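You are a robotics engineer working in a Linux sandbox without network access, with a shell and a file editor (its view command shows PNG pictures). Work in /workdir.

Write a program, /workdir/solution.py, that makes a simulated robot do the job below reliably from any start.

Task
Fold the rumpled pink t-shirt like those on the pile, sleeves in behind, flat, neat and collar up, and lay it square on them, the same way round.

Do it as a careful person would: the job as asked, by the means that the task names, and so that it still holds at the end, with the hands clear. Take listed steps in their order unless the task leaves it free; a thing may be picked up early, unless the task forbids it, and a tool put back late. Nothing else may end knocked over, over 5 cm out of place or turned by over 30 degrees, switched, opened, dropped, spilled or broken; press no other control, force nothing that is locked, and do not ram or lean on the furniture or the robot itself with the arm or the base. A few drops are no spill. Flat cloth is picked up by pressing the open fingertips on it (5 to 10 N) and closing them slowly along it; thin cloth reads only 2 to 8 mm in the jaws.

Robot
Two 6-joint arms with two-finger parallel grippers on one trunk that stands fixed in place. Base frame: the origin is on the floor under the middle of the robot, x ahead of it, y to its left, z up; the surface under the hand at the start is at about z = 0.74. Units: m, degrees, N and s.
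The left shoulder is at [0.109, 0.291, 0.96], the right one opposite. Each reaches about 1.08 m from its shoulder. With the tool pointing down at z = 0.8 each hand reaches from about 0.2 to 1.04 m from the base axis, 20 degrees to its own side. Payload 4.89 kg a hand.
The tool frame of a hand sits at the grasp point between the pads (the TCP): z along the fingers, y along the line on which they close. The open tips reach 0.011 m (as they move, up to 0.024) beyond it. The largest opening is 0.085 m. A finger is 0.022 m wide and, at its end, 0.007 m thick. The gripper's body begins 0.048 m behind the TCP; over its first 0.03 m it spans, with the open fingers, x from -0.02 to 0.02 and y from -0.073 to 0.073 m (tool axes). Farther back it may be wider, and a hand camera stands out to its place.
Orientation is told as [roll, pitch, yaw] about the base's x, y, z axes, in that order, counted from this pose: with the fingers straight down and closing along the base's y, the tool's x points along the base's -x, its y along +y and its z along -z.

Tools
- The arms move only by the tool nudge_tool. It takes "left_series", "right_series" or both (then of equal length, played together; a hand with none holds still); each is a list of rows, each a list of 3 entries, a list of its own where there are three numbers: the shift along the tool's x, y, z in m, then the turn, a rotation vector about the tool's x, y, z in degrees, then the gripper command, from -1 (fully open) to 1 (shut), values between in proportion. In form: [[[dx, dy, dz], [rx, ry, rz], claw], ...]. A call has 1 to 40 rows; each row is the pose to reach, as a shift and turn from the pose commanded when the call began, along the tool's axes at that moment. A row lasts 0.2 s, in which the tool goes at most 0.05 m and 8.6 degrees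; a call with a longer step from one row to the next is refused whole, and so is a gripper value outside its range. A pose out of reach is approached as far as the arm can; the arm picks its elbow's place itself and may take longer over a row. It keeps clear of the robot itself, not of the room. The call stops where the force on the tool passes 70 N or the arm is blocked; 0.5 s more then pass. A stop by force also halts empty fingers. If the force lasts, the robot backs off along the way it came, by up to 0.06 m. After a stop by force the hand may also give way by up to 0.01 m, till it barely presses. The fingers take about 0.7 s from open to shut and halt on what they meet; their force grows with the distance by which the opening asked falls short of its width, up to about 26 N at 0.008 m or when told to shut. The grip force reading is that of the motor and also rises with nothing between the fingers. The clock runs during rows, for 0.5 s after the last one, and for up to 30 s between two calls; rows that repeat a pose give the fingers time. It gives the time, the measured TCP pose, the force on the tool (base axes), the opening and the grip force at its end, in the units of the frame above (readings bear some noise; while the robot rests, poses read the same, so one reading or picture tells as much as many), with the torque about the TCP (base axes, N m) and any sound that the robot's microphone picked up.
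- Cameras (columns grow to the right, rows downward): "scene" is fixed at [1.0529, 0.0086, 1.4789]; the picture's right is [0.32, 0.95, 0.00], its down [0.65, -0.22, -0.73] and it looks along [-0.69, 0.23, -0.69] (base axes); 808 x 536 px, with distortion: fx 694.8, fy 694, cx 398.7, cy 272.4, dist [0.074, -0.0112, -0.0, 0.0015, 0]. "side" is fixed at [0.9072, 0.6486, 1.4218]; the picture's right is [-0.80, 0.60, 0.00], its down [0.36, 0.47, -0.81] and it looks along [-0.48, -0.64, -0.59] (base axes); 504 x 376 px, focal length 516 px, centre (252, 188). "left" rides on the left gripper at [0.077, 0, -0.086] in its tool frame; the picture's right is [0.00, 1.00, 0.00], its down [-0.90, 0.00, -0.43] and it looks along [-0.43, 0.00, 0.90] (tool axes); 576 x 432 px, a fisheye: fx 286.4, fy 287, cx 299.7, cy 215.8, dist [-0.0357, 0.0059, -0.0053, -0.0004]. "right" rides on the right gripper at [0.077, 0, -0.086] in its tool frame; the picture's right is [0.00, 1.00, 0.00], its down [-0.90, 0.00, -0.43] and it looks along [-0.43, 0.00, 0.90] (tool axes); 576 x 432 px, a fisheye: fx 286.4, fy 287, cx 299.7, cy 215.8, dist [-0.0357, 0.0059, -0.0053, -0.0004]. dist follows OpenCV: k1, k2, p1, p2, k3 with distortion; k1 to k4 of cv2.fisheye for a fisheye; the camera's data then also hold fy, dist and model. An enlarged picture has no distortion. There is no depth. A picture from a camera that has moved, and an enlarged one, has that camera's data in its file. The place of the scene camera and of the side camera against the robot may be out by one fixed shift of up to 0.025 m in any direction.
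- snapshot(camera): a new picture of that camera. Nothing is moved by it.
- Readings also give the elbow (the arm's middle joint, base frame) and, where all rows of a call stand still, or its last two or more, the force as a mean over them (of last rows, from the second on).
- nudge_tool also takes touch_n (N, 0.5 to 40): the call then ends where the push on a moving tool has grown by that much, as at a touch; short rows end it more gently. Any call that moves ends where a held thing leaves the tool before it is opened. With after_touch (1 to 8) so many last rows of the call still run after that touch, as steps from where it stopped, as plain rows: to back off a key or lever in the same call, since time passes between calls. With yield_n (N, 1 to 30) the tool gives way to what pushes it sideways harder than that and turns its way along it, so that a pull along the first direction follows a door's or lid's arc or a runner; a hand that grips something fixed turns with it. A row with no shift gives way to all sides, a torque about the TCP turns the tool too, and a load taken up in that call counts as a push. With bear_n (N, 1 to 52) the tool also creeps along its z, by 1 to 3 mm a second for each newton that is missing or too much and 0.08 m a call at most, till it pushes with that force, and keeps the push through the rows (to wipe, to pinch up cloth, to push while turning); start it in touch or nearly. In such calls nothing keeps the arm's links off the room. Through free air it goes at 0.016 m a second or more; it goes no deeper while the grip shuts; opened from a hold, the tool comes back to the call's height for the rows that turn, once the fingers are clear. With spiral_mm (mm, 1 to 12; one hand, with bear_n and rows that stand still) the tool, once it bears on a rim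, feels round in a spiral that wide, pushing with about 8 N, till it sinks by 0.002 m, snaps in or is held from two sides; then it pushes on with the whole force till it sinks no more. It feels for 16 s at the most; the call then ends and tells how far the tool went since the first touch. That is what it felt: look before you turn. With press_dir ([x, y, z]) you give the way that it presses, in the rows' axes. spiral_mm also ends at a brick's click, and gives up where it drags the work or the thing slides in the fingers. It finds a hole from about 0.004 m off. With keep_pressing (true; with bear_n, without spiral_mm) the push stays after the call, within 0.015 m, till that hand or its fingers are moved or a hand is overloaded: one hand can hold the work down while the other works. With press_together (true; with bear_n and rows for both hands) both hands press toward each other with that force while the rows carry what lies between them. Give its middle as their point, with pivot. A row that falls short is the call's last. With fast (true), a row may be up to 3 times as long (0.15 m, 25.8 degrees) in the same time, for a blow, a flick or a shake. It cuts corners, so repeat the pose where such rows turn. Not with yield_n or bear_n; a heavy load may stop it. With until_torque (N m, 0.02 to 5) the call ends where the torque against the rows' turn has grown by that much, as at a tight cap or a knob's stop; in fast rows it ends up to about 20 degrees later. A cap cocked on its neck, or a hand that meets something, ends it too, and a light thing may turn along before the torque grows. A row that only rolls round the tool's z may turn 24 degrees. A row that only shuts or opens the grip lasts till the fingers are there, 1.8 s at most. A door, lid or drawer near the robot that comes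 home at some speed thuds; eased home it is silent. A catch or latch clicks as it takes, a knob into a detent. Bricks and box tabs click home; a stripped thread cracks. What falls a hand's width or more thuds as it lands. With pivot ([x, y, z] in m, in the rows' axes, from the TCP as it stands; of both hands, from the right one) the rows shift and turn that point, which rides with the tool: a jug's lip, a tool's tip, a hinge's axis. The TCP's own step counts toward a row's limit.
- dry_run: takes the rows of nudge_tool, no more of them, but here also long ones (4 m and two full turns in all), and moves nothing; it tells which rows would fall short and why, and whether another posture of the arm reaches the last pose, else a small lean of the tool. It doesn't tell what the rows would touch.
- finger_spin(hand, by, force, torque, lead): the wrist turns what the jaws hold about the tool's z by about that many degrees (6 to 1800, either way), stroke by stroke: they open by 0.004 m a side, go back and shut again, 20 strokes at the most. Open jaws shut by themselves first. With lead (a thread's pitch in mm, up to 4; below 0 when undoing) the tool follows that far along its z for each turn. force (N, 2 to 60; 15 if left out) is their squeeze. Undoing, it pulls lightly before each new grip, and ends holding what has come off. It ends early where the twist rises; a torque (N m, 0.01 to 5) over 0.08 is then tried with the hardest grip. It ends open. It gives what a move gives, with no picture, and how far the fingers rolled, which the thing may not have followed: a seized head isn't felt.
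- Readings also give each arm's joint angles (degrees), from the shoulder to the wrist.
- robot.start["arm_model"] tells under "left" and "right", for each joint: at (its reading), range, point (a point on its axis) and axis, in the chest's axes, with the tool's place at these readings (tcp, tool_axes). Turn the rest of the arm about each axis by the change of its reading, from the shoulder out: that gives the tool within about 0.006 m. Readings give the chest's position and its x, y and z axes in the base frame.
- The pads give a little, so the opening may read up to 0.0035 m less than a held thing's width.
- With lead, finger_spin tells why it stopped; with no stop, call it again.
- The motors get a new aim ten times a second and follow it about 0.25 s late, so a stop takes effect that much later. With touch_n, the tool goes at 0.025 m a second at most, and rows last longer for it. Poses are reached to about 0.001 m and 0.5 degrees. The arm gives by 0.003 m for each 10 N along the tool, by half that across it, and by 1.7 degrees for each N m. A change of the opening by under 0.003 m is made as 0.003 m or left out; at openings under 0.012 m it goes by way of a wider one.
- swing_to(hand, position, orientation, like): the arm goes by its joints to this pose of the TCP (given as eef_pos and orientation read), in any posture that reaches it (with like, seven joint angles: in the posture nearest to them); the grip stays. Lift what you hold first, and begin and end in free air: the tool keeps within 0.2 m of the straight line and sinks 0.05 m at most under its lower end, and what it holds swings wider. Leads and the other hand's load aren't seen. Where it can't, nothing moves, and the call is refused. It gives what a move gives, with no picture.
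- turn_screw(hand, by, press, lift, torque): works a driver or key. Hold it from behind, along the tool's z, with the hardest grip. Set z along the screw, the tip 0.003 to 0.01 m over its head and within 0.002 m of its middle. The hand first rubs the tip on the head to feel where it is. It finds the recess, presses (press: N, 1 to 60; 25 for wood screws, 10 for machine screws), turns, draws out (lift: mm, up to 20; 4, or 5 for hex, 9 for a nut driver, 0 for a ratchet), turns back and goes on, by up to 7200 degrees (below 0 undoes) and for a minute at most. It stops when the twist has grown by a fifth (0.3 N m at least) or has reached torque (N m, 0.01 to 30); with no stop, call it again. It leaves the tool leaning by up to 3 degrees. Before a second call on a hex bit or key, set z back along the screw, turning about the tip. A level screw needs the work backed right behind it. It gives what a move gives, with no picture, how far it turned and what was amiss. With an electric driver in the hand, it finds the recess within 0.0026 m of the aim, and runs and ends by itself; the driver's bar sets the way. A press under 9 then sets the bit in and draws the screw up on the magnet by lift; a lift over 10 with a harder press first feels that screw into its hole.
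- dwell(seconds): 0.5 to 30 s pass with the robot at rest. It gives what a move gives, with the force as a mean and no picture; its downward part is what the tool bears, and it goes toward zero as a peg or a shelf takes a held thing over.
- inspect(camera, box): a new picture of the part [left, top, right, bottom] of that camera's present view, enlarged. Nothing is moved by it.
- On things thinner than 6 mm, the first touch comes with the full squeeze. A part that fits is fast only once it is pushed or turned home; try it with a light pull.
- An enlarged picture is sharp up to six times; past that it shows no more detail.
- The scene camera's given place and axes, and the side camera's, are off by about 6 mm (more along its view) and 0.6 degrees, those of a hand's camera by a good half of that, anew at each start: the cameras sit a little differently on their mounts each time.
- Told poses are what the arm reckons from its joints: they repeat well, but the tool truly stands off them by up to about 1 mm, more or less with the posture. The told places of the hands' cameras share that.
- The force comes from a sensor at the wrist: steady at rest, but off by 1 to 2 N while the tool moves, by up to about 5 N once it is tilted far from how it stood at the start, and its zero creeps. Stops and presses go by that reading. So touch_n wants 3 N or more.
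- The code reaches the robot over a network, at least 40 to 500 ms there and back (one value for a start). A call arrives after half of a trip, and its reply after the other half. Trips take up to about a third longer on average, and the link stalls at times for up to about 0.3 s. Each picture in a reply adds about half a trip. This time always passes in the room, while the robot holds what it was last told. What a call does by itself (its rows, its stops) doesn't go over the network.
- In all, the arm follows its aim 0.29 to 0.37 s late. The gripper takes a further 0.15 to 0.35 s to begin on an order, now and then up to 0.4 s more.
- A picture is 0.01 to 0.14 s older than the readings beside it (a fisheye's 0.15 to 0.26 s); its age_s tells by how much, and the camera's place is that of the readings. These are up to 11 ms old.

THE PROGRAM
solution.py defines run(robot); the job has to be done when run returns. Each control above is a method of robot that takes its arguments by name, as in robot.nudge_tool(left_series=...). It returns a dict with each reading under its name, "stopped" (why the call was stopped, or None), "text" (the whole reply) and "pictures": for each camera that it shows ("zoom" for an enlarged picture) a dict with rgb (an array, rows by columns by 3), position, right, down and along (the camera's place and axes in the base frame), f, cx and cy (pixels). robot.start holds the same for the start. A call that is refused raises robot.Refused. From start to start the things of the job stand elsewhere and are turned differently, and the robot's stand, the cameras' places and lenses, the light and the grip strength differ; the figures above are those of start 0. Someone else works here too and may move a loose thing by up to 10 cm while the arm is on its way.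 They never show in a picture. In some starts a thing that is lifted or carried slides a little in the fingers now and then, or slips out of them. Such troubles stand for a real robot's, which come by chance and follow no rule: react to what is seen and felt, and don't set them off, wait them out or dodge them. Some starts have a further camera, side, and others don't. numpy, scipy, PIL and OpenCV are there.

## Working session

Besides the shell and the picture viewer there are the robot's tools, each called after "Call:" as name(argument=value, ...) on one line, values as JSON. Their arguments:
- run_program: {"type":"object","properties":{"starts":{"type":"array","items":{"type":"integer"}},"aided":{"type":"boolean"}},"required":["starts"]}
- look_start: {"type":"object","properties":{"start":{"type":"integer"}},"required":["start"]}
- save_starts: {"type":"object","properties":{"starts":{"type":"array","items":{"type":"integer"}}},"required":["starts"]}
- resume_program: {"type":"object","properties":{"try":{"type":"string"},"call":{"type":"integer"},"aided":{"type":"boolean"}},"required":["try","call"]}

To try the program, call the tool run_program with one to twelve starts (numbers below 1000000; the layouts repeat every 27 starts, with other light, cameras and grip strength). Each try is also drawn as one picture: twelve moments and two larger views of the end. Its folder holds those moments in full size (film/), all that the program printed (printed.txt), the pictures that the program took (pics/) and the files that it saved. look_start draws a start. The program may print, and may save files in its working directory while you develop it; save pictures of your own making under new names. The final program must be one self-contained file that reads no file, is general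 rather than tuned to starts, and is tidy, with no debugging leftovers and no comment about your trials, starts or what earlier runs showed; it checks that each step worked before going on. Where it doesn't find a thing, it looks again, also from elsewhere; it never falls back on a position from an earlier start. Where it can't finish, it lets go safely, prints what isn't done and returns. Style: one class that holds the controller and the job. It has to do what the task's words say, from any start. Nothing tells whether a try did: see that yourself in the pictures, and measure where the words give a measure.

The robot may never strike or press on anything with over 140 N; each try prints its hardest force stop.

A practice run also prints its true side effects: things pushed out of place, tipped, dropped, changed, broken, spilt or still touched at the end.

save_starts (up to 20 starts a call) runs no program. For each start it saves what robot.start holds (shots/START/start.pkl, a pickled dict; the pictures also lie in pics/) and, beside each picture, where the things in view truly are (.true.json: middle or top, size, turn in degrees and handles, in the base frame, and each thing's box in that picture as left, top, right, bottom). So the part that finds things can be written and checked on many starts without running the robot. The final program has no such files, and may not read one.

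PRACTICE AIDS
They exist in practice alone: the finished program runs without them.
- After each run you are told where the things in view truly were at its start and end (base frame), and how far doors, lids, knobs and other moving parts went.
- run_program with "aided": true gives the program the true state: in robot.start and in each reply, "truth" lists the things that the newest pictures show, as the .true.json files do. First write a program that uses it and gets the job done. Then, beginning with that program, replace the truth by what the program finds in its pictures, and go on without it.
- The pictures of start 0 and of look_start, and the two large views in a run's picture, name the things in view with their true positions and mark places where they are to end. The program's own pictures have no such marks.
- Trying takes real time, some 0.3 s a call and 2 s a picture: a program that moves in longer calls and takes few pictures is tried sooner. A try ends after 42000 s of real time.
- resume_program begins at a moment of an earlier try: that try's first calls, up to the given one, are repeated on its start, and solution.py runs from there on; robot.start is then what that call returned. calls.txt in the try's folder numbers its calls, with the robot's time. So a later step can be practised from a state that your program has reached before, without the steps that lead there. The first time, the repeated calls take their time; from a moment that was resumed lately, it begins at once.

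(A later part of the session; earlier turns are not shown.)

```bash
cd /workdir && cat dev/m/c.py; cat dev/m/dbg.py
```

```text
    def find_pile(self, top, turn=0):
        """Looks down on the pile, from a second place too if need be."""
        for height, aside in ((0.42, -0.03), (0.56, -0.1)):
            above = self.viewpoint(LEFT, self.pile.mean(), height, aside, turn)
            self.move({LEFT: [dict(self.rise(LEFT), opening=OPEN), dict(pose=above, give=AIMED)]}, 0.5)
            pic = self.picture(LEFT)
            self.debug_pile(pic, top)  #dev
            pile = read_pile(pic, self.pile.mean(), top)
            if pile:
                note("pile", np.round(pile.middle, 4), "axis %.1f" % bearing(pile.axis), len(pile.print), len(pile.creases))  #dev
                return pile
        raise RuntimeError("the pile is not in sight")

    # ---- Spreading the shirt

    def shortfall(self, places, heights):
        """How far the hands fall short of each of these pairs of places."""
        wish = np.tile([self.pose(hand) for hand in BOTH], (len(places), 1, 1))
        wish[..., :3], wish[..., 4:6] = raised(np.array(places), heights), 0
        poses, _ = self.relax(wish, np.tile(HELD, (len(places), 2, 1)))
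        return np.linalg.norm((poses - wish)[..., :3], axis=-1).max(1) - np.minimum(self.room(poses).min(-1), 0)

    def string_out(self, hand):
        """Lifts the shirt with one hand and lays it out in a line; gives the grip for its far tip."""
        other, way, middle = 1 - hand, 1j * self.forward * SIDE[hand], self.centre - 0.02
        top, end = middle - 0.1 * way, middle + 0.2 * way
        yaw = self.pose(hand)[3]
        yaw += np.clip(self.heading(hand, middle) - yaw, -60, 60)
        watch, low = self.viewpoint(other, middle - 0.06 * way, 0.4, 0.12), self.pose(hand)[2]
        self.move({hand: [dict(height=low + 0.003), dict(height=low + 0.02, rows=2), dict(height=low + 0.15),
                          dict(at=top, height=0.52, yaw=yaw, lean=0, give=HELD * [5, 5, 3, 1, 1, 1]), dict(rows=2),
                          dict(height=0.445), dict(at=(top + end) / 2, height=0.28, rows=3),
                          dict(at=end, height=0.115, rows=3)],
                   other: [dict(opening=OPEN, give=FREE), {}, self.rise(other, 0.18),
                           dict(pose=watch, at=middle - 0.36 * way, height=0.31, give=FREE), {}, {}, {},
                           dict(pose=watch, give=AIMED)]}, 0.45, keep=[hand])
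        view = self.see({other: self.picture(other)}, 0.008)
        reach = abs(view.cloth - end) * (dot(view.cloth - end, way) < -0.03) if view else np.zeros(1)
        if reach.max() < 0.16:
            raise RuntimeError("the shirt did not trail out")
        tip = view.cloth[reach.argmax()]
        out = unit(tip - view.cloth[abs(view.cloth - tip) < 0.06].mean())
        return SimpleNamespace(at=tip - 0.025 * out, out=1j * out, play=45)

    def take_heap(self, view):
        """Pinches an outlying part of the shirt, however it lies; gives the hand that holds it."""
        middle = view.cloth.mean()
        spots = view.ring - 0.03 * np.exp(1j * np.angle(view.ring - middle))
        free = (spots.real > 0.02) & (spots.imag > 0.02) & (spots.imag < self.span - 0.035)
        spots = spots[free & lookup(view.grid, view.mask, spots)]
        for spot in spots[np.argsort(-abs(spots - middle))][:240:20]:
            grip = SimpleNamespace(at=spot, out=1j * unit(spot - middle), play=45)
            cost, hand = min((self.stance({hand: grip}, 0.05)[1] + 10 * abs(spot - plane(self.shoulder(hand))), hand)
                             for hand in BOTH)
            if cost < 20:
                self.pinch({hand: grip}, 0.05, floor=0.003, hover=0.08)
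                return hand
        if (view.cloth.imag > self.span).any():
            return self.take_off_pile()
        raise RuntimeError("no part of the shirt is within reach")

    def take_off_pile(self):
        """Pinches the shirt that lies on top of the pile; gives the hand that holds it."""
        grip = SimpleNamespace(at=self.pile.mean() - 0.03j, out=1, play=45)
        self.pinch({LEFT: grip}, 0.05, floor=self.pile_top + 0.003, hover=0.08)
        return LEFT

    def funnel(self, hand):
        """From any hold, passes the shirt on by its lowest tips till two corners are held, and lays it out."""
        for _ in range(2):
            self.pinch({1 - hand: self.string_out(hand)}, 0.05, floor=0.001, hover=0.04, keep=[hand])
            hand = 1 - hand
        twists = [np.clip(self.heading(hand, self.centre) - self.pose(hand)[3], -30, 30) for hand in BOTH]
        self.spread(twists, 0.37, 0.3, complex(self.near + 0.06, self.mid), -1, stretch=0.11)

    def spread(self, twists, gap, length, finish, draw, across=1j, stretch=0.05, drag=0.04):
        """Hangs the shirt between both hands, pulls it taut and lays it down while drawing it toward `finish`."""
        def pair(point):
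            return [point + side * across * gap / 2 for side in SIDE]

        middle, half = (self.place(LEFT) + self.place(RIGHT)) / 2, (self.place(LEFT) - self.place(RIGHT)) / 2
        hold = finish - draw * length
        hold = complex(np.clip(hold.real, self.near + 0.08, self.near + 0.26), hold.imag)
        turn, ways = wrap(bearing(across) - bearing(half)), {}
        for hand in BOTH:
            ways[hand] = [dict(height=self.pose(hand)[2] + 0.07)]
            for share, height in ((0.35, 0.55), (0.7, 0.85), (1, 1)):
                arm = unit(half) * along(share * turn) * (abs(half) + min(1, 2 * share) * (gap / 2 - abs(half)))
                ways[hand].append(dict(at=middle + share * (hold - middle) + SIDE[hand] * arm, lean=0,
                                       height=height * (length + 0.1), yaw=self.pose(hand)[3] + share * twists[hand]))
        self.move(ways, 0.35, keep=BOTH)
        self.move({hand: [dict(at=self.place(hand) + SIDE[hand] * across * stretch)] for hand in BOTH},
                  0.05, keep=BOTH, touch=3)
        gap = abs(self.place(LEFT) - self.place(RIGHT)) - 0.012
        runs = length + drag - np.arange(0, 0.2, 0.02)
        short = self.shortfall([pair(finish - draw * run) for run in runs], length + 0.035)
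        run = runs[np.argmin(np.maximum(short, 0.003))]
        note("   gap %.3f run %.3f length %.3f" % (gap, run, length))  #dev
        course = [(run, length + 0.035, 0, 1), (run - 0.04, length - 0.035, 0, 2),
                  (0.05, 0.026, 25, 8), (0, 0.004, 25, 2)]
        self.move({hand: [dict(at=pair(finish - draw * back)[hand], height=height, lean=-lean * draw, rows=rows)
                          for back, height, lean, rows in course] for hand in BOTH}, 0.3, keep=BOTH)
        ends = [self.place(hand) for hand in BOTH]
        self.release({hand: 0.028 * draw for hand in BOTH})
        return ends

    @staticmethod
    def edge_grips(handles, across=1j):
        """Grips for a left and a right handle, with the twists that turn the held edge into line with the hands."""
        return {hand: SimpleNamespace(at=handle.edge - 0.007 * handle.out, out=handle.out, play=25,
                                      twist=wrap(bearing(-SIDE[hand] * across) - bearing(handle.inward)))
                for hand, handle in enumerate(handles)}

    def take_edge(self, grips):
        """Pinches with both hands; gives the twists that their wrists have room for."""
        self.pinch(grips, 0.042)
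        wound = [self.pose(hand)[3] - self.heading(hand, self.centre) for hand in BOTH]
        return [np.clip(wound[hand] + grips[hand].twist, -140, 140) - wound[hand] for hand in BOTH]

    def choose_edge(self, view, lay, face_up, history):
        """Which edge to lift the shirt by, "hem" or "top", and its handles; None if neither lies open."""
        repeats = {"hem": 0.25 * (history[-1:] == ["hem"] and not face_up) + 0.15 * (history[-2:] == ["hem"] * 2),
                   "top": 0.05 + 0.25 * (history[-1:] == ["top"])}
        plans = []
        for edge, course in (("hem", (0.03 + 0j, HEM, HEM.real)), ("top", (COLLAR, TIP, 0.15))):
            handles = sorted((find_handle(view, lay, side, *course) for side in SIDE), key=lambda h: -h.edge.imag)
            apart = handles[LEFT].edge - handles[RIGHT].edge
            cost = (2 if edge == "hem" else 1) * sum(handle.cost for handle in handles) + repeats[edge]
            cost += (abs(apart) < 0.15) + 0.004 * self.stance(self.edge_grips(handles), 0.042)[1]
            plans.append((cost, edge, handles))
        note("   plans", [(p[1], round(p[0], 3), [np.round(h.point, 3) for h in p[2]]) for p in plans])  #dev
        cost, edge, handles = min(plans, key=lambda plan: plan[0])
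        self.debug_lay(lay, handles)  #dev
        return (edge, handles) if cost < 0.8 else (None, None)

    def lift_by_top(self, handles):
        """Hangs the shirt by its shoulders and draws it toward the robot, which lays its hem open."""
        gap = abs(handles[LEFT].point - handles[RIGHT].point) - 0.07
        length = (handles[LEFT].point + handles[RIGHT].point).imag / 2 - 0.02
        self.spread(self.take_edge(self.edge_grips(handles)), gap, length, complex(self.near + 0.062, self.mid), -1)

    def lift_by_hem(self, handles, turn_over):
        """Hangs the shirt by its hem and draws it away from the robot, collar near.

        To turn it over, it is first laid crosswise, so that each hand can take the other's corner.
        """
        gap, length = abs(handles[LEFT].point - handles[RIGHT].point) - 0.07, COLLAR.imag - 0.018
        if turn_over:
            straight = (plane(self.local([0, 0, 0])) + 0.8 * self.forward).imag
            draw, v = min((1j, min(max(straight, 0.42), self.span - 0.07)),
                          (-1j, max(min(straight, self.span - 0.44), 0.06)), key=lambda end: abs(end[1] - straight))
            across = 1j * draw
            ends = self.spread(self.take_edge(self.edge_grips(handles, across)), gap, length,
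                               complex(self.near + 0.18, v), draw, across, drag=0.0)
            view, handles = self.look(), []
            for hand in (RIGHT, LEFT):
                outward = unit(draw + SIDE[hand] * across)
                edge, out = corner_at(view, ends[hand] + 0.025 * outward, outward)
                if abs(edge - ends[hand]) > 0.07:
                    raise RuntimeError("the hem is not where it was laid")
                handles.append(SimpleNamespace(edge=edge, out=out, inward=-SIDE[hand] * across))
        self.spread(self.take_edge(self.edge_grips(handles)), gap, length, complex(self.near + length, self.mid), 1)

    def lay_flat(self):
        """Works the shirt till it lies flat and face down, collar near; gives the view of it and its frame."""
        history, failures = [], 0
        while failures < 6 and self.state["clock"] < TIME_LIMIT - 110:
            if self.state["clock"] > DEV_LIMIT: break  #dev
            try:
                view = self.search() if self.been_over_pile else self.look()
                if view is None:
                    self.funnel(self.take_off_pile())
                    continue
                fits = [fit_pattern(view, folds) for folds in range(3 if view.area > 0.055 else 0)]
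                face_up = len(view.print) > 75
                note("   fits", [round(float(f[0]) * 1000, 1) for f in fits], "area %.3f print %d" % (view.area, len(view.print)), history)  #dev
                if view.area > 0.115 and not face_up and history[-1:] == ["top"]:
                    origin, across, flaw = flat_frame(view, fits[0][1])
                    placed = abs(wrap(bearing(across) - 90)) < 15 and abs(origin + MIDDLE * across - self.centre) < 0.06
                    if placed and flaw < 1.15 + 0.25 * max(0, history.count("hem") - 1):
                        return view, origin, across
                misfit, lay = min(fits, key=lambda fit: fit[0] + 0.0008 * fit[1].size, default=(np.inf, None))
                edge, handles = self.choose_edge(view, lay, face_up, history) if misfit < 0.012 else (None, None)
                history.append(edge)
                if edge == "hem":
                    corners = laid(lay, PRINT + np.array([0, 0.002, 0.002j]))[0]
                    unfolded = ((corners[2] - corners[0]) / (corners[1] - corners[0] + 1e-9)).imag > 0
                    self.lift_by_hem(handles, face_up and unfolded == (handles[LEFT].point.real > 0))
                elif edge == "top":
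                    self.lift_by_top(handles)
                else:
                    self.funnel(self.take_heap(view))
            except TROUBLES as trouble:
                print("Spreading again, as", trouble)
                note("FAILED", trouble)  #dev
                failures += 1
                self.let_go()
        raise RuntimeError("the shirt could not be spread flat")

    # ---- Folding

    def fold_over(self, arcs):
        """Swings the pinched edges over and down; an arc is (start, crease point, goal, twist, final height)."""
        ways = {}
        for hand, (start, crease, goal, twist, floor) in arcs.items():
            yaw, lag, ways[hand] = self.pose(hand)[3], self.place(hand) - start, []
            for angle in (25, 60, 95, 130, 160, 180):
                swing, share = along(angle), angle / 180
                point = crease + abs(swing.real) * ((start if angle < 90 else goal) - crease)
                ways[hand].append(dict(at=point + lag * max(0, 1 - angle / 50), yaw=yaw + share * twist,
                                       height=0.82 * abs(start - crease) * swing.imag + floor * min(1, 2 * share),
                                       lean=-30 * share * unit(goal - crease), rows=2))
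        self.move(ways, 0.24, keep=BOTH)

    def fold_side(self, side, flat, view, origin, across):
        """Folds one side with its sleeve onto the shirt's back; `flat` is the view from before any fold."""
        def half(seen):
            return mirrored((seen.ring - origin) / across, side)

        def on_table(point):
            return origin + mirrored(point, side) * across

        def hem_edge(seen):
            level = extreme(half(seen), 1 - 1j).imag + 0.022
            return complex(half(seen)[abs(half(seen).imag - level) < 0.004].real.max(), level)

        def arc(held, pull, shift, *rest):
            crease = HEM_CREASE + dot(held - HEM_CREASE, line) * line
            return *(on_table(point + shift) for point in (held, crease, 2 * crease - held + 0.008 + pull)), *rest

        opening, depth, over = 0.038, 0.023, -side * across
        seam, line = unit(TIP - SHOULDER), unit(TOP_CREASE + 0.012 - HEM_CREASE)
        sleeve = half(view)[(half(view).real > 0.16) & (half(view).imag > 0.2) & (view.ring.imag < self.span - 0.035)]
        if not len(sleeve):
            raise RuntimeError("a sleeve is hidden")
        tip = sleeve[np.argmin(abs(sleeve - SHOULDER - 0.105 * seam) - 0.5 * sleeve.real)]
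        cuff, out = rim_at(view, on_table(tip))
        out = unit(out - over)
        hem = SimpleNamespace(at=on_table(hem_edge(view) + opening / 2 - depth), out=-over)
        top = SimpleNamespace(at=cuff + (opening / 2 - depth) * out, out=out, twist=2 * bearing(-over / out))
< truncated lines 242-255 >
...e(near) + (0.012 + 2 * min(excess, 0.03)) * over)]}, 0.1, keep=[near])
        self.release({near: 0.022 * over}, 0.026)
        view = self.look()
        note("   side", side, [round(half(view)[abs(half(view).imag - y) < 0.01].real.max(initial=0), 3) for y in np.arange(0.02, 0.41, 0.04)])  #dev
        if half(view).real.max() > TOP_CREASE.real + 0.03:
            raise RuntimeError("a side did not fold in")
        return view

    def fold_half(self, view, origin, across):
        """Folds the hem up to the collar."""
        opening, depth = 0.046, 0.032
        ring = (view.ring - origin) / across
        crease = ring.imag.max() - FOLDED_LENGTH
        chest = ring[abs(ring.imag - 0.33) < 0.05].real
        corners = [mirrored(extreme(mirrored(ring, side), 1 - 1j), side) for side in SIDE]
        aside = (chest.max() + chest.min()) / 2 - np.mean(corners).real
        grips, arcs = {}, {}
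        for hand, corner in enumerate(corners):
            out = mirrored(along(-45), SIDE[hand])
            held = corner - depth * out
            goal = complex(held.real + aside + 0.002 * SIDE[hand], 2 * crease - held.imag - 0.014)
            grips[hand] = SimpleNamespace(at=origin + (held + opening / 2 * out) * across, out=out * across,
                                          lean=-5 * out * across)
            points = held, complex(held.real + aside / 2, crease), goal
            arcs[hand] = *(origin + point * across for point in points), -25 * SIDE[hand], 0.024
        self.pinch(grips, opening, floor=0.0005, steady=True)
        self.fold_over(arcs)
        self.release({hand: 0.03j * across for hand in BOTH}, 0.026)

    # ---- Laying it on the pile

    @staticmethod
    def measure_packet(view, axis):
        """The middle of the folded shirt's fold, the way from its collar to there, its length and the fold's width."""
        def section(level):
            right, left = np.percentile(z.imag[abs(z.real - level) < 0.015], [2, 98])
            return complex(level, (right + left) / 2), left - right + 0.004

        for _ in range(2):
            z = view.cloth / axis
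            first, last = z.real.min(), np.percentile(z.real, 97) + 0.006
            if abs(last - first - FOLDED_LENGTH) > 0.04:
                raise RuntimeError("the shirt did not fold in half")
            (chest, _), (waist, width) = section(first + 0.055), section(last - 0.04)
            fold, axis = complex(last, waist.imag) * axis, axis * unit(waist - chest)
        note("packet", np.round(fold, 4), "axis %.1f size %.3f %.3f extent %.3f %.3f" % (bearing(axis), last - first, width, np.ptp(z.real), np.ptp(z.imag)))  #dev
        if abs(np.ptp(z.imag) - FOLDED_WIDTH) > 0.045:
            raise RuntimeError("the folded shirt is out of shape")
        return fold, axis, last - first, width

    def lift_packet(self, fold, axis, holds, depth, hang):
        """Pinches the folded shirt at its fold and lets it hang; a hold is a place along the fold and a lean."""
        opening = 0.056
        self.pinch({hand: SimpleNamespace(at=fold + (aside - depth + opening / 2) * axis, out=axis, play=8,
                                          lean=(pitch - 15) * axis, yaw=bearing(axis) + 90)
                    for hand, (aside, pitch) in holds.items()}, opening, floor=0.0005, steady=True)
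        course = (0.015, 0.035, -10), (0.6 * hang, hang, 0), (0.6 * hang, hang + self.pile_top + 0.04, 0)
        self.move({hand: [dict(at=fold + (aside - depth - back) * axis, height=height, lean=(pitch + lean) * axis,
                               give=CARRIED, rows=2) for back, height, lean in course]
                   for hand, (aside, pitch) in holds.items()}, 0.24, keep=holds)

    def measure_pile(self):
        """The pile as the left camera shows it, and by how much that camera misplaces things.

        That error turns with the hand, so a second look with the hand turned tells it.
        """
        pile, yaw = self.find_pile(self.pile_top), self.pose(LEFT)[3]
        self.set_pile(pile.ring)
        turned = self.find_pile(self.pile_top, turn=135)
        error = (pile.middle - turned.middle) / (1 - along(self.pose(LEFT)[3] - yaw))
        self.pile_top = self.touch_down(LEFT, pile.middle, 0.05)
        note("pile top %.4f error" % self.pile_top, np.round(error, 4))  #dev
        return pile, error if abs(error) < 0.015 else 0j

    def put_on_pile(self, axis):
        """Lifts the folded shirt by its fold and lays it on the pile, collar first, which turns it face up."""
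        def over_pile(hand, ahead, height, lean):
            aside, pitch = holds[hand]
            point = middle + (aside + depth - length / 2 + ahead * (1 - short / hang)) * aim
            return dict(at=point, height=self.pile_top + height, yaw=bearing(aim) + 90, lean=(pitch + lean) * aim,
                        give=CARRIED, rows=2)

        pile, error = self.measure_pile()
        fold, axis, length, width = self.measure_packet(self.look(), axis)
        if abs(self.pile.mean() - pile.ring.mean()) > 0.01:
            return self.put_on_pile(axis)
        # The aim allows for the shirt settling a little ahead of its place and turned to the left.
        aim = pile.axis * along(-2.5)
        middle = pile.middle - error - (0.006 + 0.003j) * aim
        depth = 0.034
        hang, lane = length - depth, max(width / 2 - 0.024, 0.058)
        holds = {LEFT: (1j * lane, 5j), RIGHT: (-1j * lane, 30j)}
        # At a far pile the hands lean more and stop short; at a very far one the left hand works alone.
        strain = abs(middle + (length / 2 - 1j * lane) * aim - plane(self.shoulder(RIGHT))) - REACH
        if strain > 0.035:
            holds, strain, middle = {LEFT: (0j, 0j)}, -0.01, middle - 0.009 * aim
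        short = max(0, 1.3 * strain)
        self.lift_packet(fold + dot(self.skew - error, axis) * axis, axis, holds, depth, hang)
        # The fingers end pointing along the shirt, as far as there is room behind them.
        leans = np.array([45, 30, 15, 0])
        wish = np.array([[self.waypoint(self.pose(hand), **over_pile(hand, 0.004, 0.03, lean) if hand in holds else {})
                          for hand in BOTH] for lean in leans])
        lean = leans[np.argmin(self.relax(wish, np.tile(CARRIED, (len(leans), 2, 1)))[1] - leans / 15)]
        note("   hands", len(holds), "lean", lean, "short %.3f" % abs(short), "skew", np.round(self.skew, 4))  #dev
        # From upright fingers the shirt falls back a little.
        lead, first = 0.014 * np.sqrt(1 - lean / 45), np.interp(strain, [-0.035, 0.015], [lean / 2, 52])
        self.been_over_pile = True
        self.move({hand: [dict(over_pile(hand, hang + lead, hang + 0.035, first), rows=12),
                          dict(over_pile(hand, hang + lead, hang + 0.015, first), rows=3)] for hand in holds},
                  0.24, keep=holds)
        self.move({hand: [over_pile(hand, ahead + lead, max(ahead, 0.03), tilt)
                          for ahead, tilt in np.linspace([hang - 0.004, first], [0.004, lean], 6)] for hand in holds},
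                  0.24, keep=holds)
        self.release({hand: -0.042 * aim for hand in holds}, 0.034)
        return pile

    def pat_down(self, pile):
        """Presses the shirt on the pile flat with the open fingertips, from its fold toward its collar."""
        spots = pile.middle + pile.axis * np.array([-0.085 - 0.025j, -0.085 + 0.015j, -0.03 + 0.015j,
                                                    -0.03 - 0.025j, 0.04 - 0.025j, 0.04 + 0.015j])
        low, high = self.pile_top + 0.012, self.pile_top + 0.06
        self.move({RIGHT: [dict(pose=self.viewpoint(RIGHT, self.centre, 0.55, 0.2), give=FREE)]}, 0.5)
        self.move({LEFT: [dict(at=spots[0], height=high + 0.06, yaw=bearing(pile.axis), lean=0, opening=OPEN)]}, 0.3)
        pats = [[dict(at=spot, height=high), dict(height=low, rows=2), dict(rows=2), dict(height=high)]
                for spot in spots]
        self.move({LEFT: sum(pats, []) + [dict(height=high + 0.1)]}, 0.24)

    def check_pile(self, before):
        """Compares the top of the pile with how it looked before; raises if the shirt does not match it."""
        after = self.find_pile(self.pile_top + 0.028)
        ways = before.axis * np.array([1, 1j, -1, -1j])
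        beyond = max(dot(after.ring, way).max() - dot(before.ring, way).max() for way in ways)
        creases = (dot(after.creases - before.middle, before.axis) < 0.03).sum()
        note("beyond %.3f creases %d area %.2f" % (beyond, creases, len(after.print) / len(before.print)), np.round((after.print.mean() - before.print.mean()) / before.axis, 3))  #dev
        self.debug_end(before)  #dev
        if beyond > 0.026:
            raise RuntimeError("the shirt overhangs the pile")
        if creases > 85 or len(after.print) <= 0.65 * len(before.print):
            raise RuntimeError("the shirt does not lie smooth on the pile")
        if abs(after.print.mean() - before.print.mean() - 0.011 * before.axis) > 0.03:
            raise RuntimeError("the shirt does not lie square on the pile")

    # ---- The job

    def let_go(self):
        """Lays down whatever is held, at the place of work, and opens the hands."""
        holding = [hand for hand in BOTH if self.holds(hand) and self.pose(hand)[2] > 0.03]
        if holding:
            with suppress(*TROUBLES):
                self.string_out(holding[0])
        with suppress(*TROUBLES):
            self.move({hand: [dict(opening=max(self.opening[hand], 0.04), give=FIXED), self.rise(hand, 0.2)]
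                       for hand in BOTH})

    def attempt(self):
        if self.pile is None:
            self.survey()
            self.feel_table()
        flat, origin, across = self.lay_flat()
        view = flat
        for side in (-1, 1):
            view = self.fold_side(side, flat, view, origin, across)
        self.fold_half(view, origin, across)
        pile = self.put_on_pile(-1j * across)
        self.pat_down(pile)
        self.check_pile(pile)

    def run(self):
        for attempts_left in (3, 2, 1, 0):
            try:
                self.attempt()
                print("The shirt lies folded on the pile.")
                return
            except TROUBLES as trouble:
                note("FAILED", trouble, "" if type(trouble) is RuntimeError else traceback.format_exc())  #dev
                self.let_go()
                if self.state["clock"] > DEV_LIMIT - 60: return  #dev
                if not attempts_left or self.state["clock"] > TIME_LIMIT - 280:
                    print("Not done: the shirt is not folded neatly on the pile, as", trouble)
                    return
                print("Starting again, as", trouble)


def run(robot):
    ShirtFolder(robot).run()


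import pickle, time, traceback
np.set_printoptions(legacy='1.25', suppress=True)
T0, SAVED, LAST = time.time(), [0], {}


def note(*a):
    with open("log.txt", "a") as f:
        print(*a, file=f)


def _plan(self, wish, eased):
    d = abs(eased - wish).max(0)
    r = self.room(eased)
    LAST["plan"] = " dev%s room %.3f#%d" % (np.round(np.r_[1000 * d[:, :3].max(1), d[:, 3:6].max(1)]).astype(int).tolist(), r.min(), r.min(0).argmin())


def _move(self, part):
    who = [f.name for f in traceback.extract_stack()[-4:-2]]
    s = "%-22s t=%.1f r=%.0f n=%d" % ("/".join(who)[-22:], self.state["clock"], time.time() - T0, len(part))
    for h in BOTH:
        q = self.pose(h)
        s += " | %.3f %.3f %.3f %d %d %d F%.0f w%.1f" % (*q[:3], *np.round(q[3:6]), self.state[NAMES[h] + "_force"][2], 1000 * self.state[NAMES[h] + "_grip_width"])
    off = max(np.linalg.norm((self.pose(h) - part[-1, h])[:3]) for h in BOTH)
    stop = self.state["stopped"] or ""
    note(s + LAST.pop("plan", ""), "off %.3f" % off if off > 0.004 else "", "touch" if "changed by" in stop else stop[:150])
    if who[-1] in ("spread", "fold_over", "put_on_pile", "lift_packet", "string_out") or who[-1] == "release" and who[0] == "put_on_pile":
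        _side(self, who[-1])
    for l in self.state["text"].split("\n"):
        if "out of reach" in l or "would" in l or "sound" in l.lower():
            note("      TEXT", l[:260])


def _keep(self, tag, pics):
    keys = lies = None
    for t in self.state.get("truth", []):
        if t["name"] == "pink t-shirt":
            keys, lies = np.array([self.local(p) for p in t["own_corners"] + [t["neck"]]]), t["lies_open"]
    name = "k%02d_%s" % (SAVED[0], tag)
    SAVED[0] += 1
    note("  keep", name, lies, "" if keys is None else np.round(keys, 3).tolist())
    pickle.dump(dict(pics=pics, keys=keys, origin=self.origin, axes=self.axes, pile=self.pile, truth=self.state.get("truth")), open(name + ".pkl", "wb"))
    return name


def _px(grid, z):
    z = (z - grid.low) / grid.cell
    return int(round(z.imag)), int(round(z.real))


def _view(self, pics, view):
    pics = list(pics.values())
    name = _keep(self, [f.name for f in traceback.extract_stack()[:-1] if f.name not in ("see", "search", "look", "w")][-1] if len(pics) == 2 else "tip" if traceback.extract_stack()[-3].name == "string_out" else "crease", pics)
    im = top_view(pics[0], self.grid.at, 0.004)
    if view:
        im[grown(view.mask, 1) & ~view.mask] = (0, 255, 0)
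    LAST["im"], LAST["name"] = im, name
    cv2.imwrite(name + ".jpg", im[::-1, ::-1, ::-1])


def _lay(self, lay, handles):
    im = LAST["im"]
    for z in laid(lay, resample(whole(HEM, ARMPIT, CUFF, TIP, SHOULDER, COLLAR, NECK), 200))[0]:
        cv2.circle(im, _px(self.grid, z), 0, (0, 0, 0), -1)
    for h in handles:
        cv2.line(im, _px(self.grid, h.edge + 0.014 * h.out), _px(self.grid, h.edge - 0.028 * h.out), (255, 255, 0), 2)
    cv2.imwrite(LAST["name"] + ".jpg", im[::-1, ::-1, ::-1])


def _pile(self, pic, top):
    grid = make_grid(self.pile.mean() - 0.28 - 0.28j, self.pile.mean() + 0.28 + 0.28j, 0.002)
    cv2.imwrite(_keep(self, "pile", [pic]) + ".jpg", top_view(pic, grid.at, top - 0.013)[::-1, ::-1, ::-1])


def _shape(self, tag, pile):
    for t in self.state.get("truth", []):
        if t["name"] == "pink t-shirt":
            f = lambda p: "(%d %d %d)" % (*(1000 * raised((plane(self.local(p)) - pile.middle) / pile.axis, p[2] - 0.782)),)
            note("SHAPE", tag, f(t["centre"]), *map(f, t["corners"]), "top %d" % (1000 * (t["top_z"] - 0.782)))


def _end(self, pile):
    _shape(self, "patted", pile)


DEV_LIMIT = 480


def _side(self, tag):
    pic = self.robot.snapshot(camera="scene")["pictures"]["scene"]
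    cv2.imwrite("s%02d_%03d_%s.jpg" % (SAVED[0], self.state["clock"], tag), pic["rgb"][..., ::-1])


ShirtFolder.debug_plan, ShirtFolder.debug_move, ShirtFolder.debug_view = _plan, _move, _view
ShirtFolder.debug_lay, ShirtFolder.debug_pile, ShirtFolder.debug_side, ShirtFolder.debug_end = _lay, _pile, _side, _end


def run(robot):
    try:
        ShirtFolder(robot).run()
    except Exception:
        note(traceback.format_exc())
```

```bash
cd /workdir && sed -n 225,262p dev/m/c.py; ls dev runs | head -150; cat dev/whites.py; cat dev/fake3.py | head -150
```

```text
            level = extreme(half(seen), 1 - 1j).imag + 0.022
            return complex(half(seen)[abs(half(seen).imag - level) < 0.004].real.max(), level)

        def arc(held, pull, shift, *rest):
            crease = HEM_CREASE + dot(held - HEM_CREASE, line) * line
            return *(on_table(point + shift) for point in (held, crease, 2 * crease - held + 0.008 + pull)), *rest

        opening, depth, over = 0.038, 0.023, -side * across
        seam, line = unit(TIP - SHOULDER), unit(TOP_CREASE + 0.012 - HEM_CREASE)
        sleeve = half(view)[(half(view).real > 0.16) & (half(view).imag > 0.2) & (view.ring.imag < self.span - 0.035)]
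        if not len(sleeve):
            raise RuntimeError("a sleeve is hidden")
        tip = sleeve[np.argmin(abs(sleeve - SHOULDER - 0.105 * seam) - 0.5 * sleeve.real)]
        cuff, out = rim_at(view, on_table(tip))
        out = unit(out - over)
        hem = SimpleNamespace(at=on_table(hem_edge(view) + opening / 2 - depth), out=-over)
        top = SimpleNamespace(at=cuff + (opening / 2 - depth) * out, out=out, twist=2 * bearing(-over / out))
        far, near = min((BOTH[::side], BOTH[::-side]), key=lambda hands: self.stance(
            dict(zip(hands, (hem, top))), opening)[1] + 2 * (hands != BOTH[::side]))
        self.pinch({far: hem, near: top}, opening, steady=True)
        held = SHOULDER + abs(tip - SHOULDER) * seam - depth * mirrored(out / across, side)
        self.fold_over({far: arc(hem_edge(flat) - depth, -0.003j, hem_edge(view) - hem_edge(flat), 0, 0.012),
                        near: arc(held, 0.003j, 0, top.twist, 0.022)})
        # The sleeve is laid down short, then drawn on until the crease is seen to be in its place.
        self.release({far: 0.022 * over}, 0.026, keep=[near])
        self.move({far: [dict(pose=self.viewpoint(far, self.centre, 0.55, 0.2), give=AIMED)]}, 0.6, keep=[near])
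        view = self.see({far: self.picture(far)}) or view
        excess = half(view)[abs(half(view).imag - TOP_CREASE.imag) < 0.03].real.max(initial=0) - TOP_CREASE.real
        note("   excess %.3f tip" % excess, np.round(tip, 3), [round(half(view)[abs(half(view).imag - y) < 0.01].real.max(initial=0), 3) for y in np.arange(0.02, 0.41, 0.04)])  #dev
        if excess > 0:
            self.move({near: [dict(at=self.place(near) + (0.012 + 2 * min(excess, 0.03)) * over)]}, 0.1, keep=[near])
        self.release({near: 0.022 * over}, 0.026)
        view = self.look()
        note("   side", side, [round(half(view)[abs(half(view).imag - y) < 0.01].real.max(initial=0), 3) for y in np.arange(0.02, 0.41, 0.04)])  #dev
        if half(view).real.max() > TOP_CREASE.real + 0.03:
            raise RuntimeError("a side did not fold in")
        return view

dev:
after.py
cal.py
chk.py
chk2.py
core.py
devs.py
e1.py
e2.py
e3.py
e4.py
fake.py
fake2.py
fake3.py
fin.py
fin2.py
fit.py
geo.py
hang.py
hi.py
hi2.py
ids.txt
land.py
last.py
lib.py
m
m011
m012
m013
m014
mont.py
near.py
neck.py
p1.py
p2.py
p3.py
proj.py
reach.py
reg.py
reg2.py
sc.py
score.py
sol_011.py
sol_012.py
sol_013.py
sol_014.py
st.py
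stages.py
t1.py
t2.py
t3.py
t4.py
t5.py
t6.py
t7.py
whites.py

runs:
003_start0
004_start0
004_start2
004_start22
004_start25
004_start3
004_start5
005_start0
005_start1
005_start13
005_start14
005_start16
005_start2
005_start22
005_start25
005_start3
005_start4
005_start6
005_start9
006_start0
006_start2
007_start1
008_start10
008_start11
008_start12
008_start15
008_start17
008_start18
008_start19
008_start20
008_start21
008_start5
008_start7
008_start8
009_start23
009_start24
009_start26
010_start0
010_start1
010_start11
010_start14
010_start16
010_start2
010_start21
010_start22
010_start24
010_start3
010_start4
010_start5
011_start0
011_start1
011_start11
011_start14
011_start16
011_start2
011_start21
011_start22
011_start24
011_start3
011_start4
011_start5
012_start0
012_start1
012_start11
012_start14
012_start16
012_start2
012_start21
012_start22
012_start24
012_start3
012_start4
012_start5
013_start0
013_start1
013_start11
013_start15
013_start16
013_start18
013_start21
013_start23
013_start25
013_start28
013_start4
013_start8
014_start1081
014_start12172
014_start135016
014_start2083
014_start269973
014_start27003
014_start3336
import sys,glob,pickle,numpy as np,cv2; sys.path.insert(0,'/workdir/dev'); from stages import m
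for r in sorted(glob.glob('runs/01[1-4]_*')):
    fs=[f for f in sorted(glob.glob(r+'/k*pile.pkl')) if 'put_on' not in f]
    if not fs: continue
    d=pickle.load(open(fs[0],'rb')); p=d['pics'][0]; b=m.read_pile(p,d['pile'].mean(),.042); ax=b.axis*np.sign(b.axis.real)
    g=m.make_grid(-.004-.004j,.004+.004j,.002).at
    c=lambda z,h:np.median(m.top_view(p,b.middle+ax*(z+g),h).reshape(-1,3),0).astype(int).tolist()
    print(r[5:].ljust(16),len(b.print),'print',c(-.06-.015j,.042),'pink',c(.02+.03j,.042),'table',c(-.14j,0),c(.02-.2j,0))
"""Kinematic stand-in with drawn pictures and scripted shirt states."""
import sys,os,json,glob,copy,pickle,time,importlib.util,numpy as np,cv2
from scipy.spatial.transform import Rotation as Ro
sp=importlib.util.spec_from_file_location('sol','/workdir/solution.py'); m=importlib.util.module_from_spec(sp); sp.loader.exec_module(m)
DOWN=m.DOWN
KNOWN={0:.44-.184j,1:.496-.128j,13:.492-.228j,14:.592-.276j,16:.258-.086j,2:.536-.328j,22:.192-.324j,25:.296-.324j,3:.281-.326j,4:.492-.524j,6:.436-.328j,9:.288-.324j}
RING=m.whole(m.HEM,m.ARMPIT,m.CUFF,m.TIP,m.SHOULDER,m.COLLAR,m.NECK)
def rect(c,ax,l,w): return c+ax*np.array([l+1j*w,l-1j*w,-l-1j*w,-l+1j*w])/2
class Fake:
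    class Refused(Exception): pass
    def __init__(s,n):
        s.start=pickle.load(open(f'/workdir/shots/{n}/start.pkl','rb')); s.st=copy.deepcopy(s.start); s.st['pictures']={}
        for f in glob.glob(f'/workdir/shots/{n}/pics/*.true.json'):
            for t in json.load(open(f))['things']:
                if t['name']=='folded pink t-shirt' and t['centre'][2]>0.76: s.pc,s.pa=complex(*t['centre'][:2]),m.along(t['yaw']+90)
                if t['name']=='pink t-shirt': s.heap=complex(*t['centre'][:2])
        s.turn=m.along(-45) if n==16 else 1
        s.o=KNOWN.get(n, s.pc-(.175+.70j))
        s.shirt=[rect(s.heap,m.along(20),.2,.1),rect(s.heap,m.along(70),.16,.09)]; s.white=None
        s.yaw={h:s.st[h+'_orientation'][2] for h in m.NAMES}; s.cpu=0
        r,c=np.mgrid[:432,:576]; P=s.start['pictures']['left']; z=(c-P['cx'])/P['f']+1j*(r-P['cy'])/P['fy']
        t=np.linspace(0,1.4,200); a=np.interp(abs(z),t*np.polyval([*P['dist'][::-1],1],t*t),t); z=z/np.maximum(abs(z),1e-9)*np.sin(a)
        s.rays=np.stack([z.real,z.imag,np.cos(a)],-1); s.P=P
    def R(s,h): return Ro.from_euler('xyz',s.st[h+'_orientation'],degrees=True).as_matrix()@DOWN
    def nudge_tool(s,left_series=None,right_series=None,fast=False,touch_n=None):
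        s.st['stopped']=None; s.st['text']=''
        if left_series and right_series: assert len(left_series)==len(right_series)
        for k,(h,rows) in enumerate((('left',left_series),('right',right_series))):
            if not rows: continue
            assert len(rows)<=40
            json.dumps(rows)
            p=np.zeros(3); r=Ro.identity(); R=s.R(h); p0=np.array(s.st[h+'_eef_pos'])
            for d,rv,c in rows:
                q=Ro.from_rotvec(rv,degrees=True)
                assert np.linalg.norm(np.array(d)-p)<=(0.15 if fast else 0.05),(d,p)
                assert np.degrees((r.inv()*q).magnitude())<=(25.8 if fast else 8.6)
                p=np.array(d); r=q
                s.yaw[h]+=m.wrap(Ro.from_matrix(R@r.as_matrix()@DOWN).as_euler('ZXY',degrees=True)[0]-s.yaw[h])
            e=p0+R@p
            if touch_n:
                s.st['stopped']='changed by'
                if e[2]<p0[2]-.02: e[2]=.7625+(.042 if abs(m.plane(e)-s.pc)<.1 else 0)
            s.st[h+'_eef_pos']=e.tolist()
            s.st[h+'_orientation']=Ro.from_matrix(R@r.as_matrix()@DOWN).as_euler('xyz',degrees=True).tolist()
            s.st[h+'_grip_width']=max(0.003,(1-c)/2*0.085); n=len(rows)
            hd=m.bearing(m.plane(e)-.06-.42j*m.SIDE[k]); s.st[h+'_joint angles']=[-hd*m.SIDE[k],0,0,0,0,0,(s.yaw[h]-hd)*m.SIDE[k]]
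        s.st['clock']+=0.2*n+0.8
        return copy.deepcopy(s.st)
    def snapshot(s,camera):
        if camera=='scene': return dict(s.st,pictures={camera:s.start['pictures'][camera]})
        R=s.R(camera); A=np.array([R@[0,1,0],R@[-.9036,0,-.4284],R@[-.4284,0,.9036]]); pos=s.st[camera+'_eef_pos']+R@m.CAMERA
        d=s.rays@A; g=m.make_grid(-.3-1.2j,1.6+1.4j,.002) if not hasattr(s,'g') else s.g; s.g=g
        rgb=np.full((432,576,3),(120,100,70),'u1')
        for polys,z,col in (([s.o+s.turn*np.array([0,.8,.8+1.4j,1.4j])],.74,(130,165,210)),(s.shirt,.744,(245,150,165)),(s.white or [],.744,(240,240,245)),
                            ([rect(s.pc,s.pa,.229,.189)],.772,(245,150,165)),([rect(s.pc-.06*s.pa,s.pa,.08,.07)],.772,(240,240,245))):
            hit=m.plane(pos+d*((z-pos[2])/np.minimum(d[...,2:],-.01)))
            for p in polys: rgb[m.lookup(g,m.fill(g,p),hit)]=col
        return dict(s.st,pictures={camera:dict(s.P,rgb=rgb,position=pos,right=A[0],down=A[1],along=A[2])})
def test(n):
    f=Fake(n); S=m.ShirtFolder(f); W=lambda z:m.plane(S.origin)+z*m.plane(S.axes[:,0])
    def wrapf(name,before=None,after=None):
        g=getattr(S,name)
        def w(*a,**k):
            if before: before(*a,**k)
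            r=g(*a,**k)
            if after: after(r,*a,**k)
            return r
        setattr(S,name,w)
    def string(hand):
        way=1j*S.forward*m.SIDE[hand]; f.shirt=[W(rect(S.centre-.02+.02*way,way,.36,.07))]
    wrapf('string_out',string)
    st=dict(k=0,up=True)
    def spread(ends,twists,gap,length,finish,draw,across=1j,**k):
        st['k']+=1; f.white=None; dense=m.resample(RING,200)
        if st['k']==1:
            lay=np.array([[S.near+.05,S.mid,0.75,2.4,0.0]]); z=m.laid(lay,dense)[0]; z+=S.near+.03-z.real.min(); f.shirt=[W(m.hull(z))]
            P=m.PATTERN; pts=P.grid.at[P.off_cloth==0]; z=m.laid(lay,pts)[0]; z+=S.near+.03-z.real.min()
            mask=np.zeros(S.grid.at.shape,bool); i=((z-S.grid.low)/.002); mask[i.real.astype(int),i.imag.astype(int).clip(0,460)]=1
            f.shirt=[W(m.outline(S.grid,m.solid(m.grown(mask,1),2)))]
        elif draw==-1 and length<.39:
            z=dense.real+1j*np.minimum(dense.imag,.36) if st['up'] else RING; T=lambda z:W(finish+(z-.36j)*1j); f.shirt=[T(z)]; st['T']=T; st['ring']=RING.copy(); f.white=[T(rect(.24j,1,.08,.05))] if st['up'] else None
        else:
            T=lambda z:W(finish+(z-.018j)*1j*draw); f.shirt=[T(RING)]; st['T']=T; st['ring']=RING.copy()
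            if draw!=1: st['up']=not st['up']
            f.white=[T(rect(.24j,1,.08,.05))] if st['up'] and draw==1 else None
    wrapf('spread',after=spread)
    def fold(r,arcs):
        st['f']=st.get('f',0)+1; z=m.resample(st['ring'],300)
        z={1:np.maximum(z.real,-.08-.05*z.imag)+1j*z.imag,2:np.minimum(z.real,.08+.05*z.imag)+1j*z.imag,3:z.real+1j*np.maximum(z.imag,.202)}[(st['f']-1)%3+1]
        st['ring']=z; f.shirt=[st['T'](z)]
    wrapf('fold_over',after=fold)
    wrapf('check_pile',lambda p:setattr(f,'shirt',[]))
    t=time.process_time(); S.run(); print(n,'clock %.0f cpu %.0f'%(f.st['clock'],time.process_time()-t),flush=True)
if __name__=='__main__':
    for n in sys.argv[1:]:
        d='/tmp/fake/'+n; os.system(f'rm -rf {d}; mkdir -p {d}'); os.chdir(d)
        try: test(int(n))
        except Exception:
            import traceback; print(n,traceback.format_exc()[-900:])
```

```bash
cd /workdir && export OMP_NUM_THREADS=1 OPENBLAS_NUM_THREADS=1; cat dev/stages.py | head -20; python3 dev/whites.py
```

```text
import sys,os,glob,pickle,importlib.util,numpy as np,cv2
sys.path.insert(0,'/workdir/dev'); from mont import mont
sp=importlib.util.spec_from_file_location('sol','/workdir/solution.py'); m=importlib.util.module_from_spec(sp); sp.loader.exec_module(m)
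def view(f,wu,wv,h=.004,cam=0,c=None,cell=.001):
    d=pickle.load(open(f,'rb')); pic=d['pics'][min(cam,len(d['pics'])-1)]
    if c is None:
        k=m.plane(d['keys']); c=complex((k.real.max()+k.real.min())/2,(k.imag.max()+k.imag.min())/2)
    g=m.make_grid(c-complex(wu,wv)/2,c+complex(wu,wv)/2,cell); im=m.top_view(pic,g.at,h).copy()
    if d['keys'] is not None:
        for z,col in zip(m.plane(d['keys']),((255,0,0),(255,128,0),(0,0,255),(0,200,255),(255,255,0))):
            z=(z-g.low)/cell; cv2.circle(im,(int(z.imag),int(z.real)),3,col,-1)
    im=im[::-1,::-1,::-1].copy(); cv2.putText(im,f.split('_start')[-1][:8],(2,14),0,.5,(0,255,255)); return im
if __name__=='__main__':
    rows=[]
    for d in sys.argv[1:]:
        fs=sorted(glob.glob(d+'/k*.pkl')); i=[k for k,f in enumerate(fs) if 'fold_side' in f][0]
        row=[view(fs[i-1],.48,.52)]
        for f in fs[i:]:
            if 'fold_side' in f: row.append(view(f,.48,.40 if len(row)==1 else .28))
            elif 'pile.pkl' in f and 'put_on' not in f:
011_start0       1294 print [248, 252, 254] pink [246, 194, 198] table [148, 179, 203] [152, 185, 210]
011_start1       1241 print [238, 241, 242] pink [237, 172, 173] table [143, 160, 177] [143, 161, 177]
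011_start11      1383 print [255, 255, 254] pink [255, 146, 143] table [126, 145, 155] [127, 149, 161]
011_start14      1086 print [253, 255, 255] pink [255, 164, 168] table [123, 151, 171] [119, 148, 170]
011_start16      1307 print [254, 254, 253] pink [254, 188, 196] table [157, 185, 213] [157, 185, 214]
011_start2       1318 print [255, 255, 254] pink [255, 196, 201] table [158, 178, 200] [153, 175, 200]
011_start21      1236 print [250, 244, 240] pink [250, 181, 189] table [149, 179, 207] [150, 182, 208]
011_start22      1251 print [255, 251, 249] pink [254, 166, 165] table [136, 156, 170] [132, 156, 172]
011_start24      1080 print [248, 247, 248] pink [249, 148, 153] table [113, 138, 158] [111, 137, 158]
011_start4       1284 print [251, 254, 255] pink [251, 199, 204] table [155, 178, 202] [152, 179, 205]
011_start5       1039 print [255, 253, 248] pink [239, 138, 143] table [108, 134, 153] [107, 132, 152]
012_start0       1348 print [255, 255, 255] pink [255, 204, 209] table [156, 190, 216] [162, 196, 223]
012_start1       1227 print [240, 243, 245] pink [241, 172, 174] table [146, 163, 180] [143, 163, 181]
012_start11      1370 print [255, 255, 252] pink [253, 145, 142] table [126, 145, 155] [126, 148, 160]
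012_start14      1165 print [255, 255, 255] pink [255, 178, 182] table [133, 163, 185] [130, 161, 183]
012_start2       1443 print [255, 255, 255] pink [255, 216, 222] table [172, 193, 218] [166, 190, 217]
012_start21      1338 print [255, 255, 252] pink [253, 188, 196] table [157, 190, 217] [156, 189, 218]
012_start22      1101 print [241, 236, 233] pink [240, 157, 156] table [128, 148, 161] [125, 148, 163]
012_start24      1082 print [254, 253, 253] pink [251, 150, 154] table [116, 140, 160] [113, 139, 159]
012_start3       1227 print [238, 244, 248] pink [239, 163, 170] table [119, 152, 175] [118, 151, 175]
012_start4       1261 print [242, 245, 248] pink [243, 188, 194] table [149, 171, 194] [146, 171, 196]
012_start5       980 print [240, 238, 235] pink [227, 131, 136] table [101, 126, 144] [101, 127, 147]
013_start1       1322 print [255, 255, 255] pink [254, 192, 194] table [162, 181, 200] [161, 183, 201]
013_start11      1347 print [255, 254, 247] pink [249, 143, 140] table [122, 140, 151] [123, 144, 154]
013_start15      1805 print [255, 255, 255] pink [255, 237, 241] table [191, 223, 253] [188, 222, 252]
013_start16      1367 print [254, 254, 254] pink [254, 197, 204] table [166, 196, 224] [166, 197, 225]
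013_start18      1040 print [239, 237, 233] pink [232, 134, 138] table [106, 129, 145] [105, 129, 148]
013_start21      1372 print [254, 254, 251] pink [254, 190, 199] table [158, 192, 220] [158, 191, 219]
013_start23      1142 print [253, 254, 255] pink [252, 163, 169] table [128, 153, 174] [128, 157, 181]
013_start25      1166 print [255, 254, 252] pink [255, 170, 171] table [133, 158, 175] [135, 162, 179]
013_start28      1224 print [241, 243, 247] pink [239, 174, 171] table [144, 164, 175] [144, 167, 179]
013_start4       1510 print [255, 254, 254] pink [254, 222, 227] table [176, 202, 227] [172, 202, 231]
013_start8       1359 print [255, 255, 255] pink [255, 206, 217] table [157, 187, 219] [160, 193, 227]
014_start1081    1200 print [234, 239, 240] pink [233, 172, 178] table [136, 160, 184] [137, 164, 189]
014_start12172   1330 print [255, 255, 250] pink [255, 148, 146] table [123, 139, 152] [120, 138, 153]
014_start135016  1126 print [255, 248, 243] pink [255, 170, 171] table [151, 164, 181] [151, 165, 184]
014_start2083    1339 print [255, 254, 255] pink [255, 187, 202] table [149, 179, 212] [150, 183, 220]
014_start269973  1170 print [242, 242, 240] pink [240, 148, 149] table [118, 141, 157] [120, 147, 164]
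014_start27003   1215 print [245, 243, 239] pink [245, 186, 185] table [152, 173, 191] [149, 171, 190]
014_start3336    977 print [251, 243, 240] pink [249, 158, 168] table [117, 145, 172] [114, 144, 171]
014_start540008  1354 print [255, 254, 255] pink [255, 199, 198] table [150, 175, 193] [149, 179, 198]
014_start5411    1466 print [254, 254, 255] pink [255, 212, 239] table [158, 198, 250] [158, 203, 254]
014_start63320   1188 print [255, 255, 255] pink [254, 158, 167] table [115, 147, 172] [117, 153, 178]
014_start810050  0 print [223, 243, 255] pink [221, 167, 176] table [119, 154, 177] [118, 155, 181]
014_start9009    984 print [246, 241, 240] pink [246, 145, 154] table [120, 141, 164] [119, 142, 166]
```

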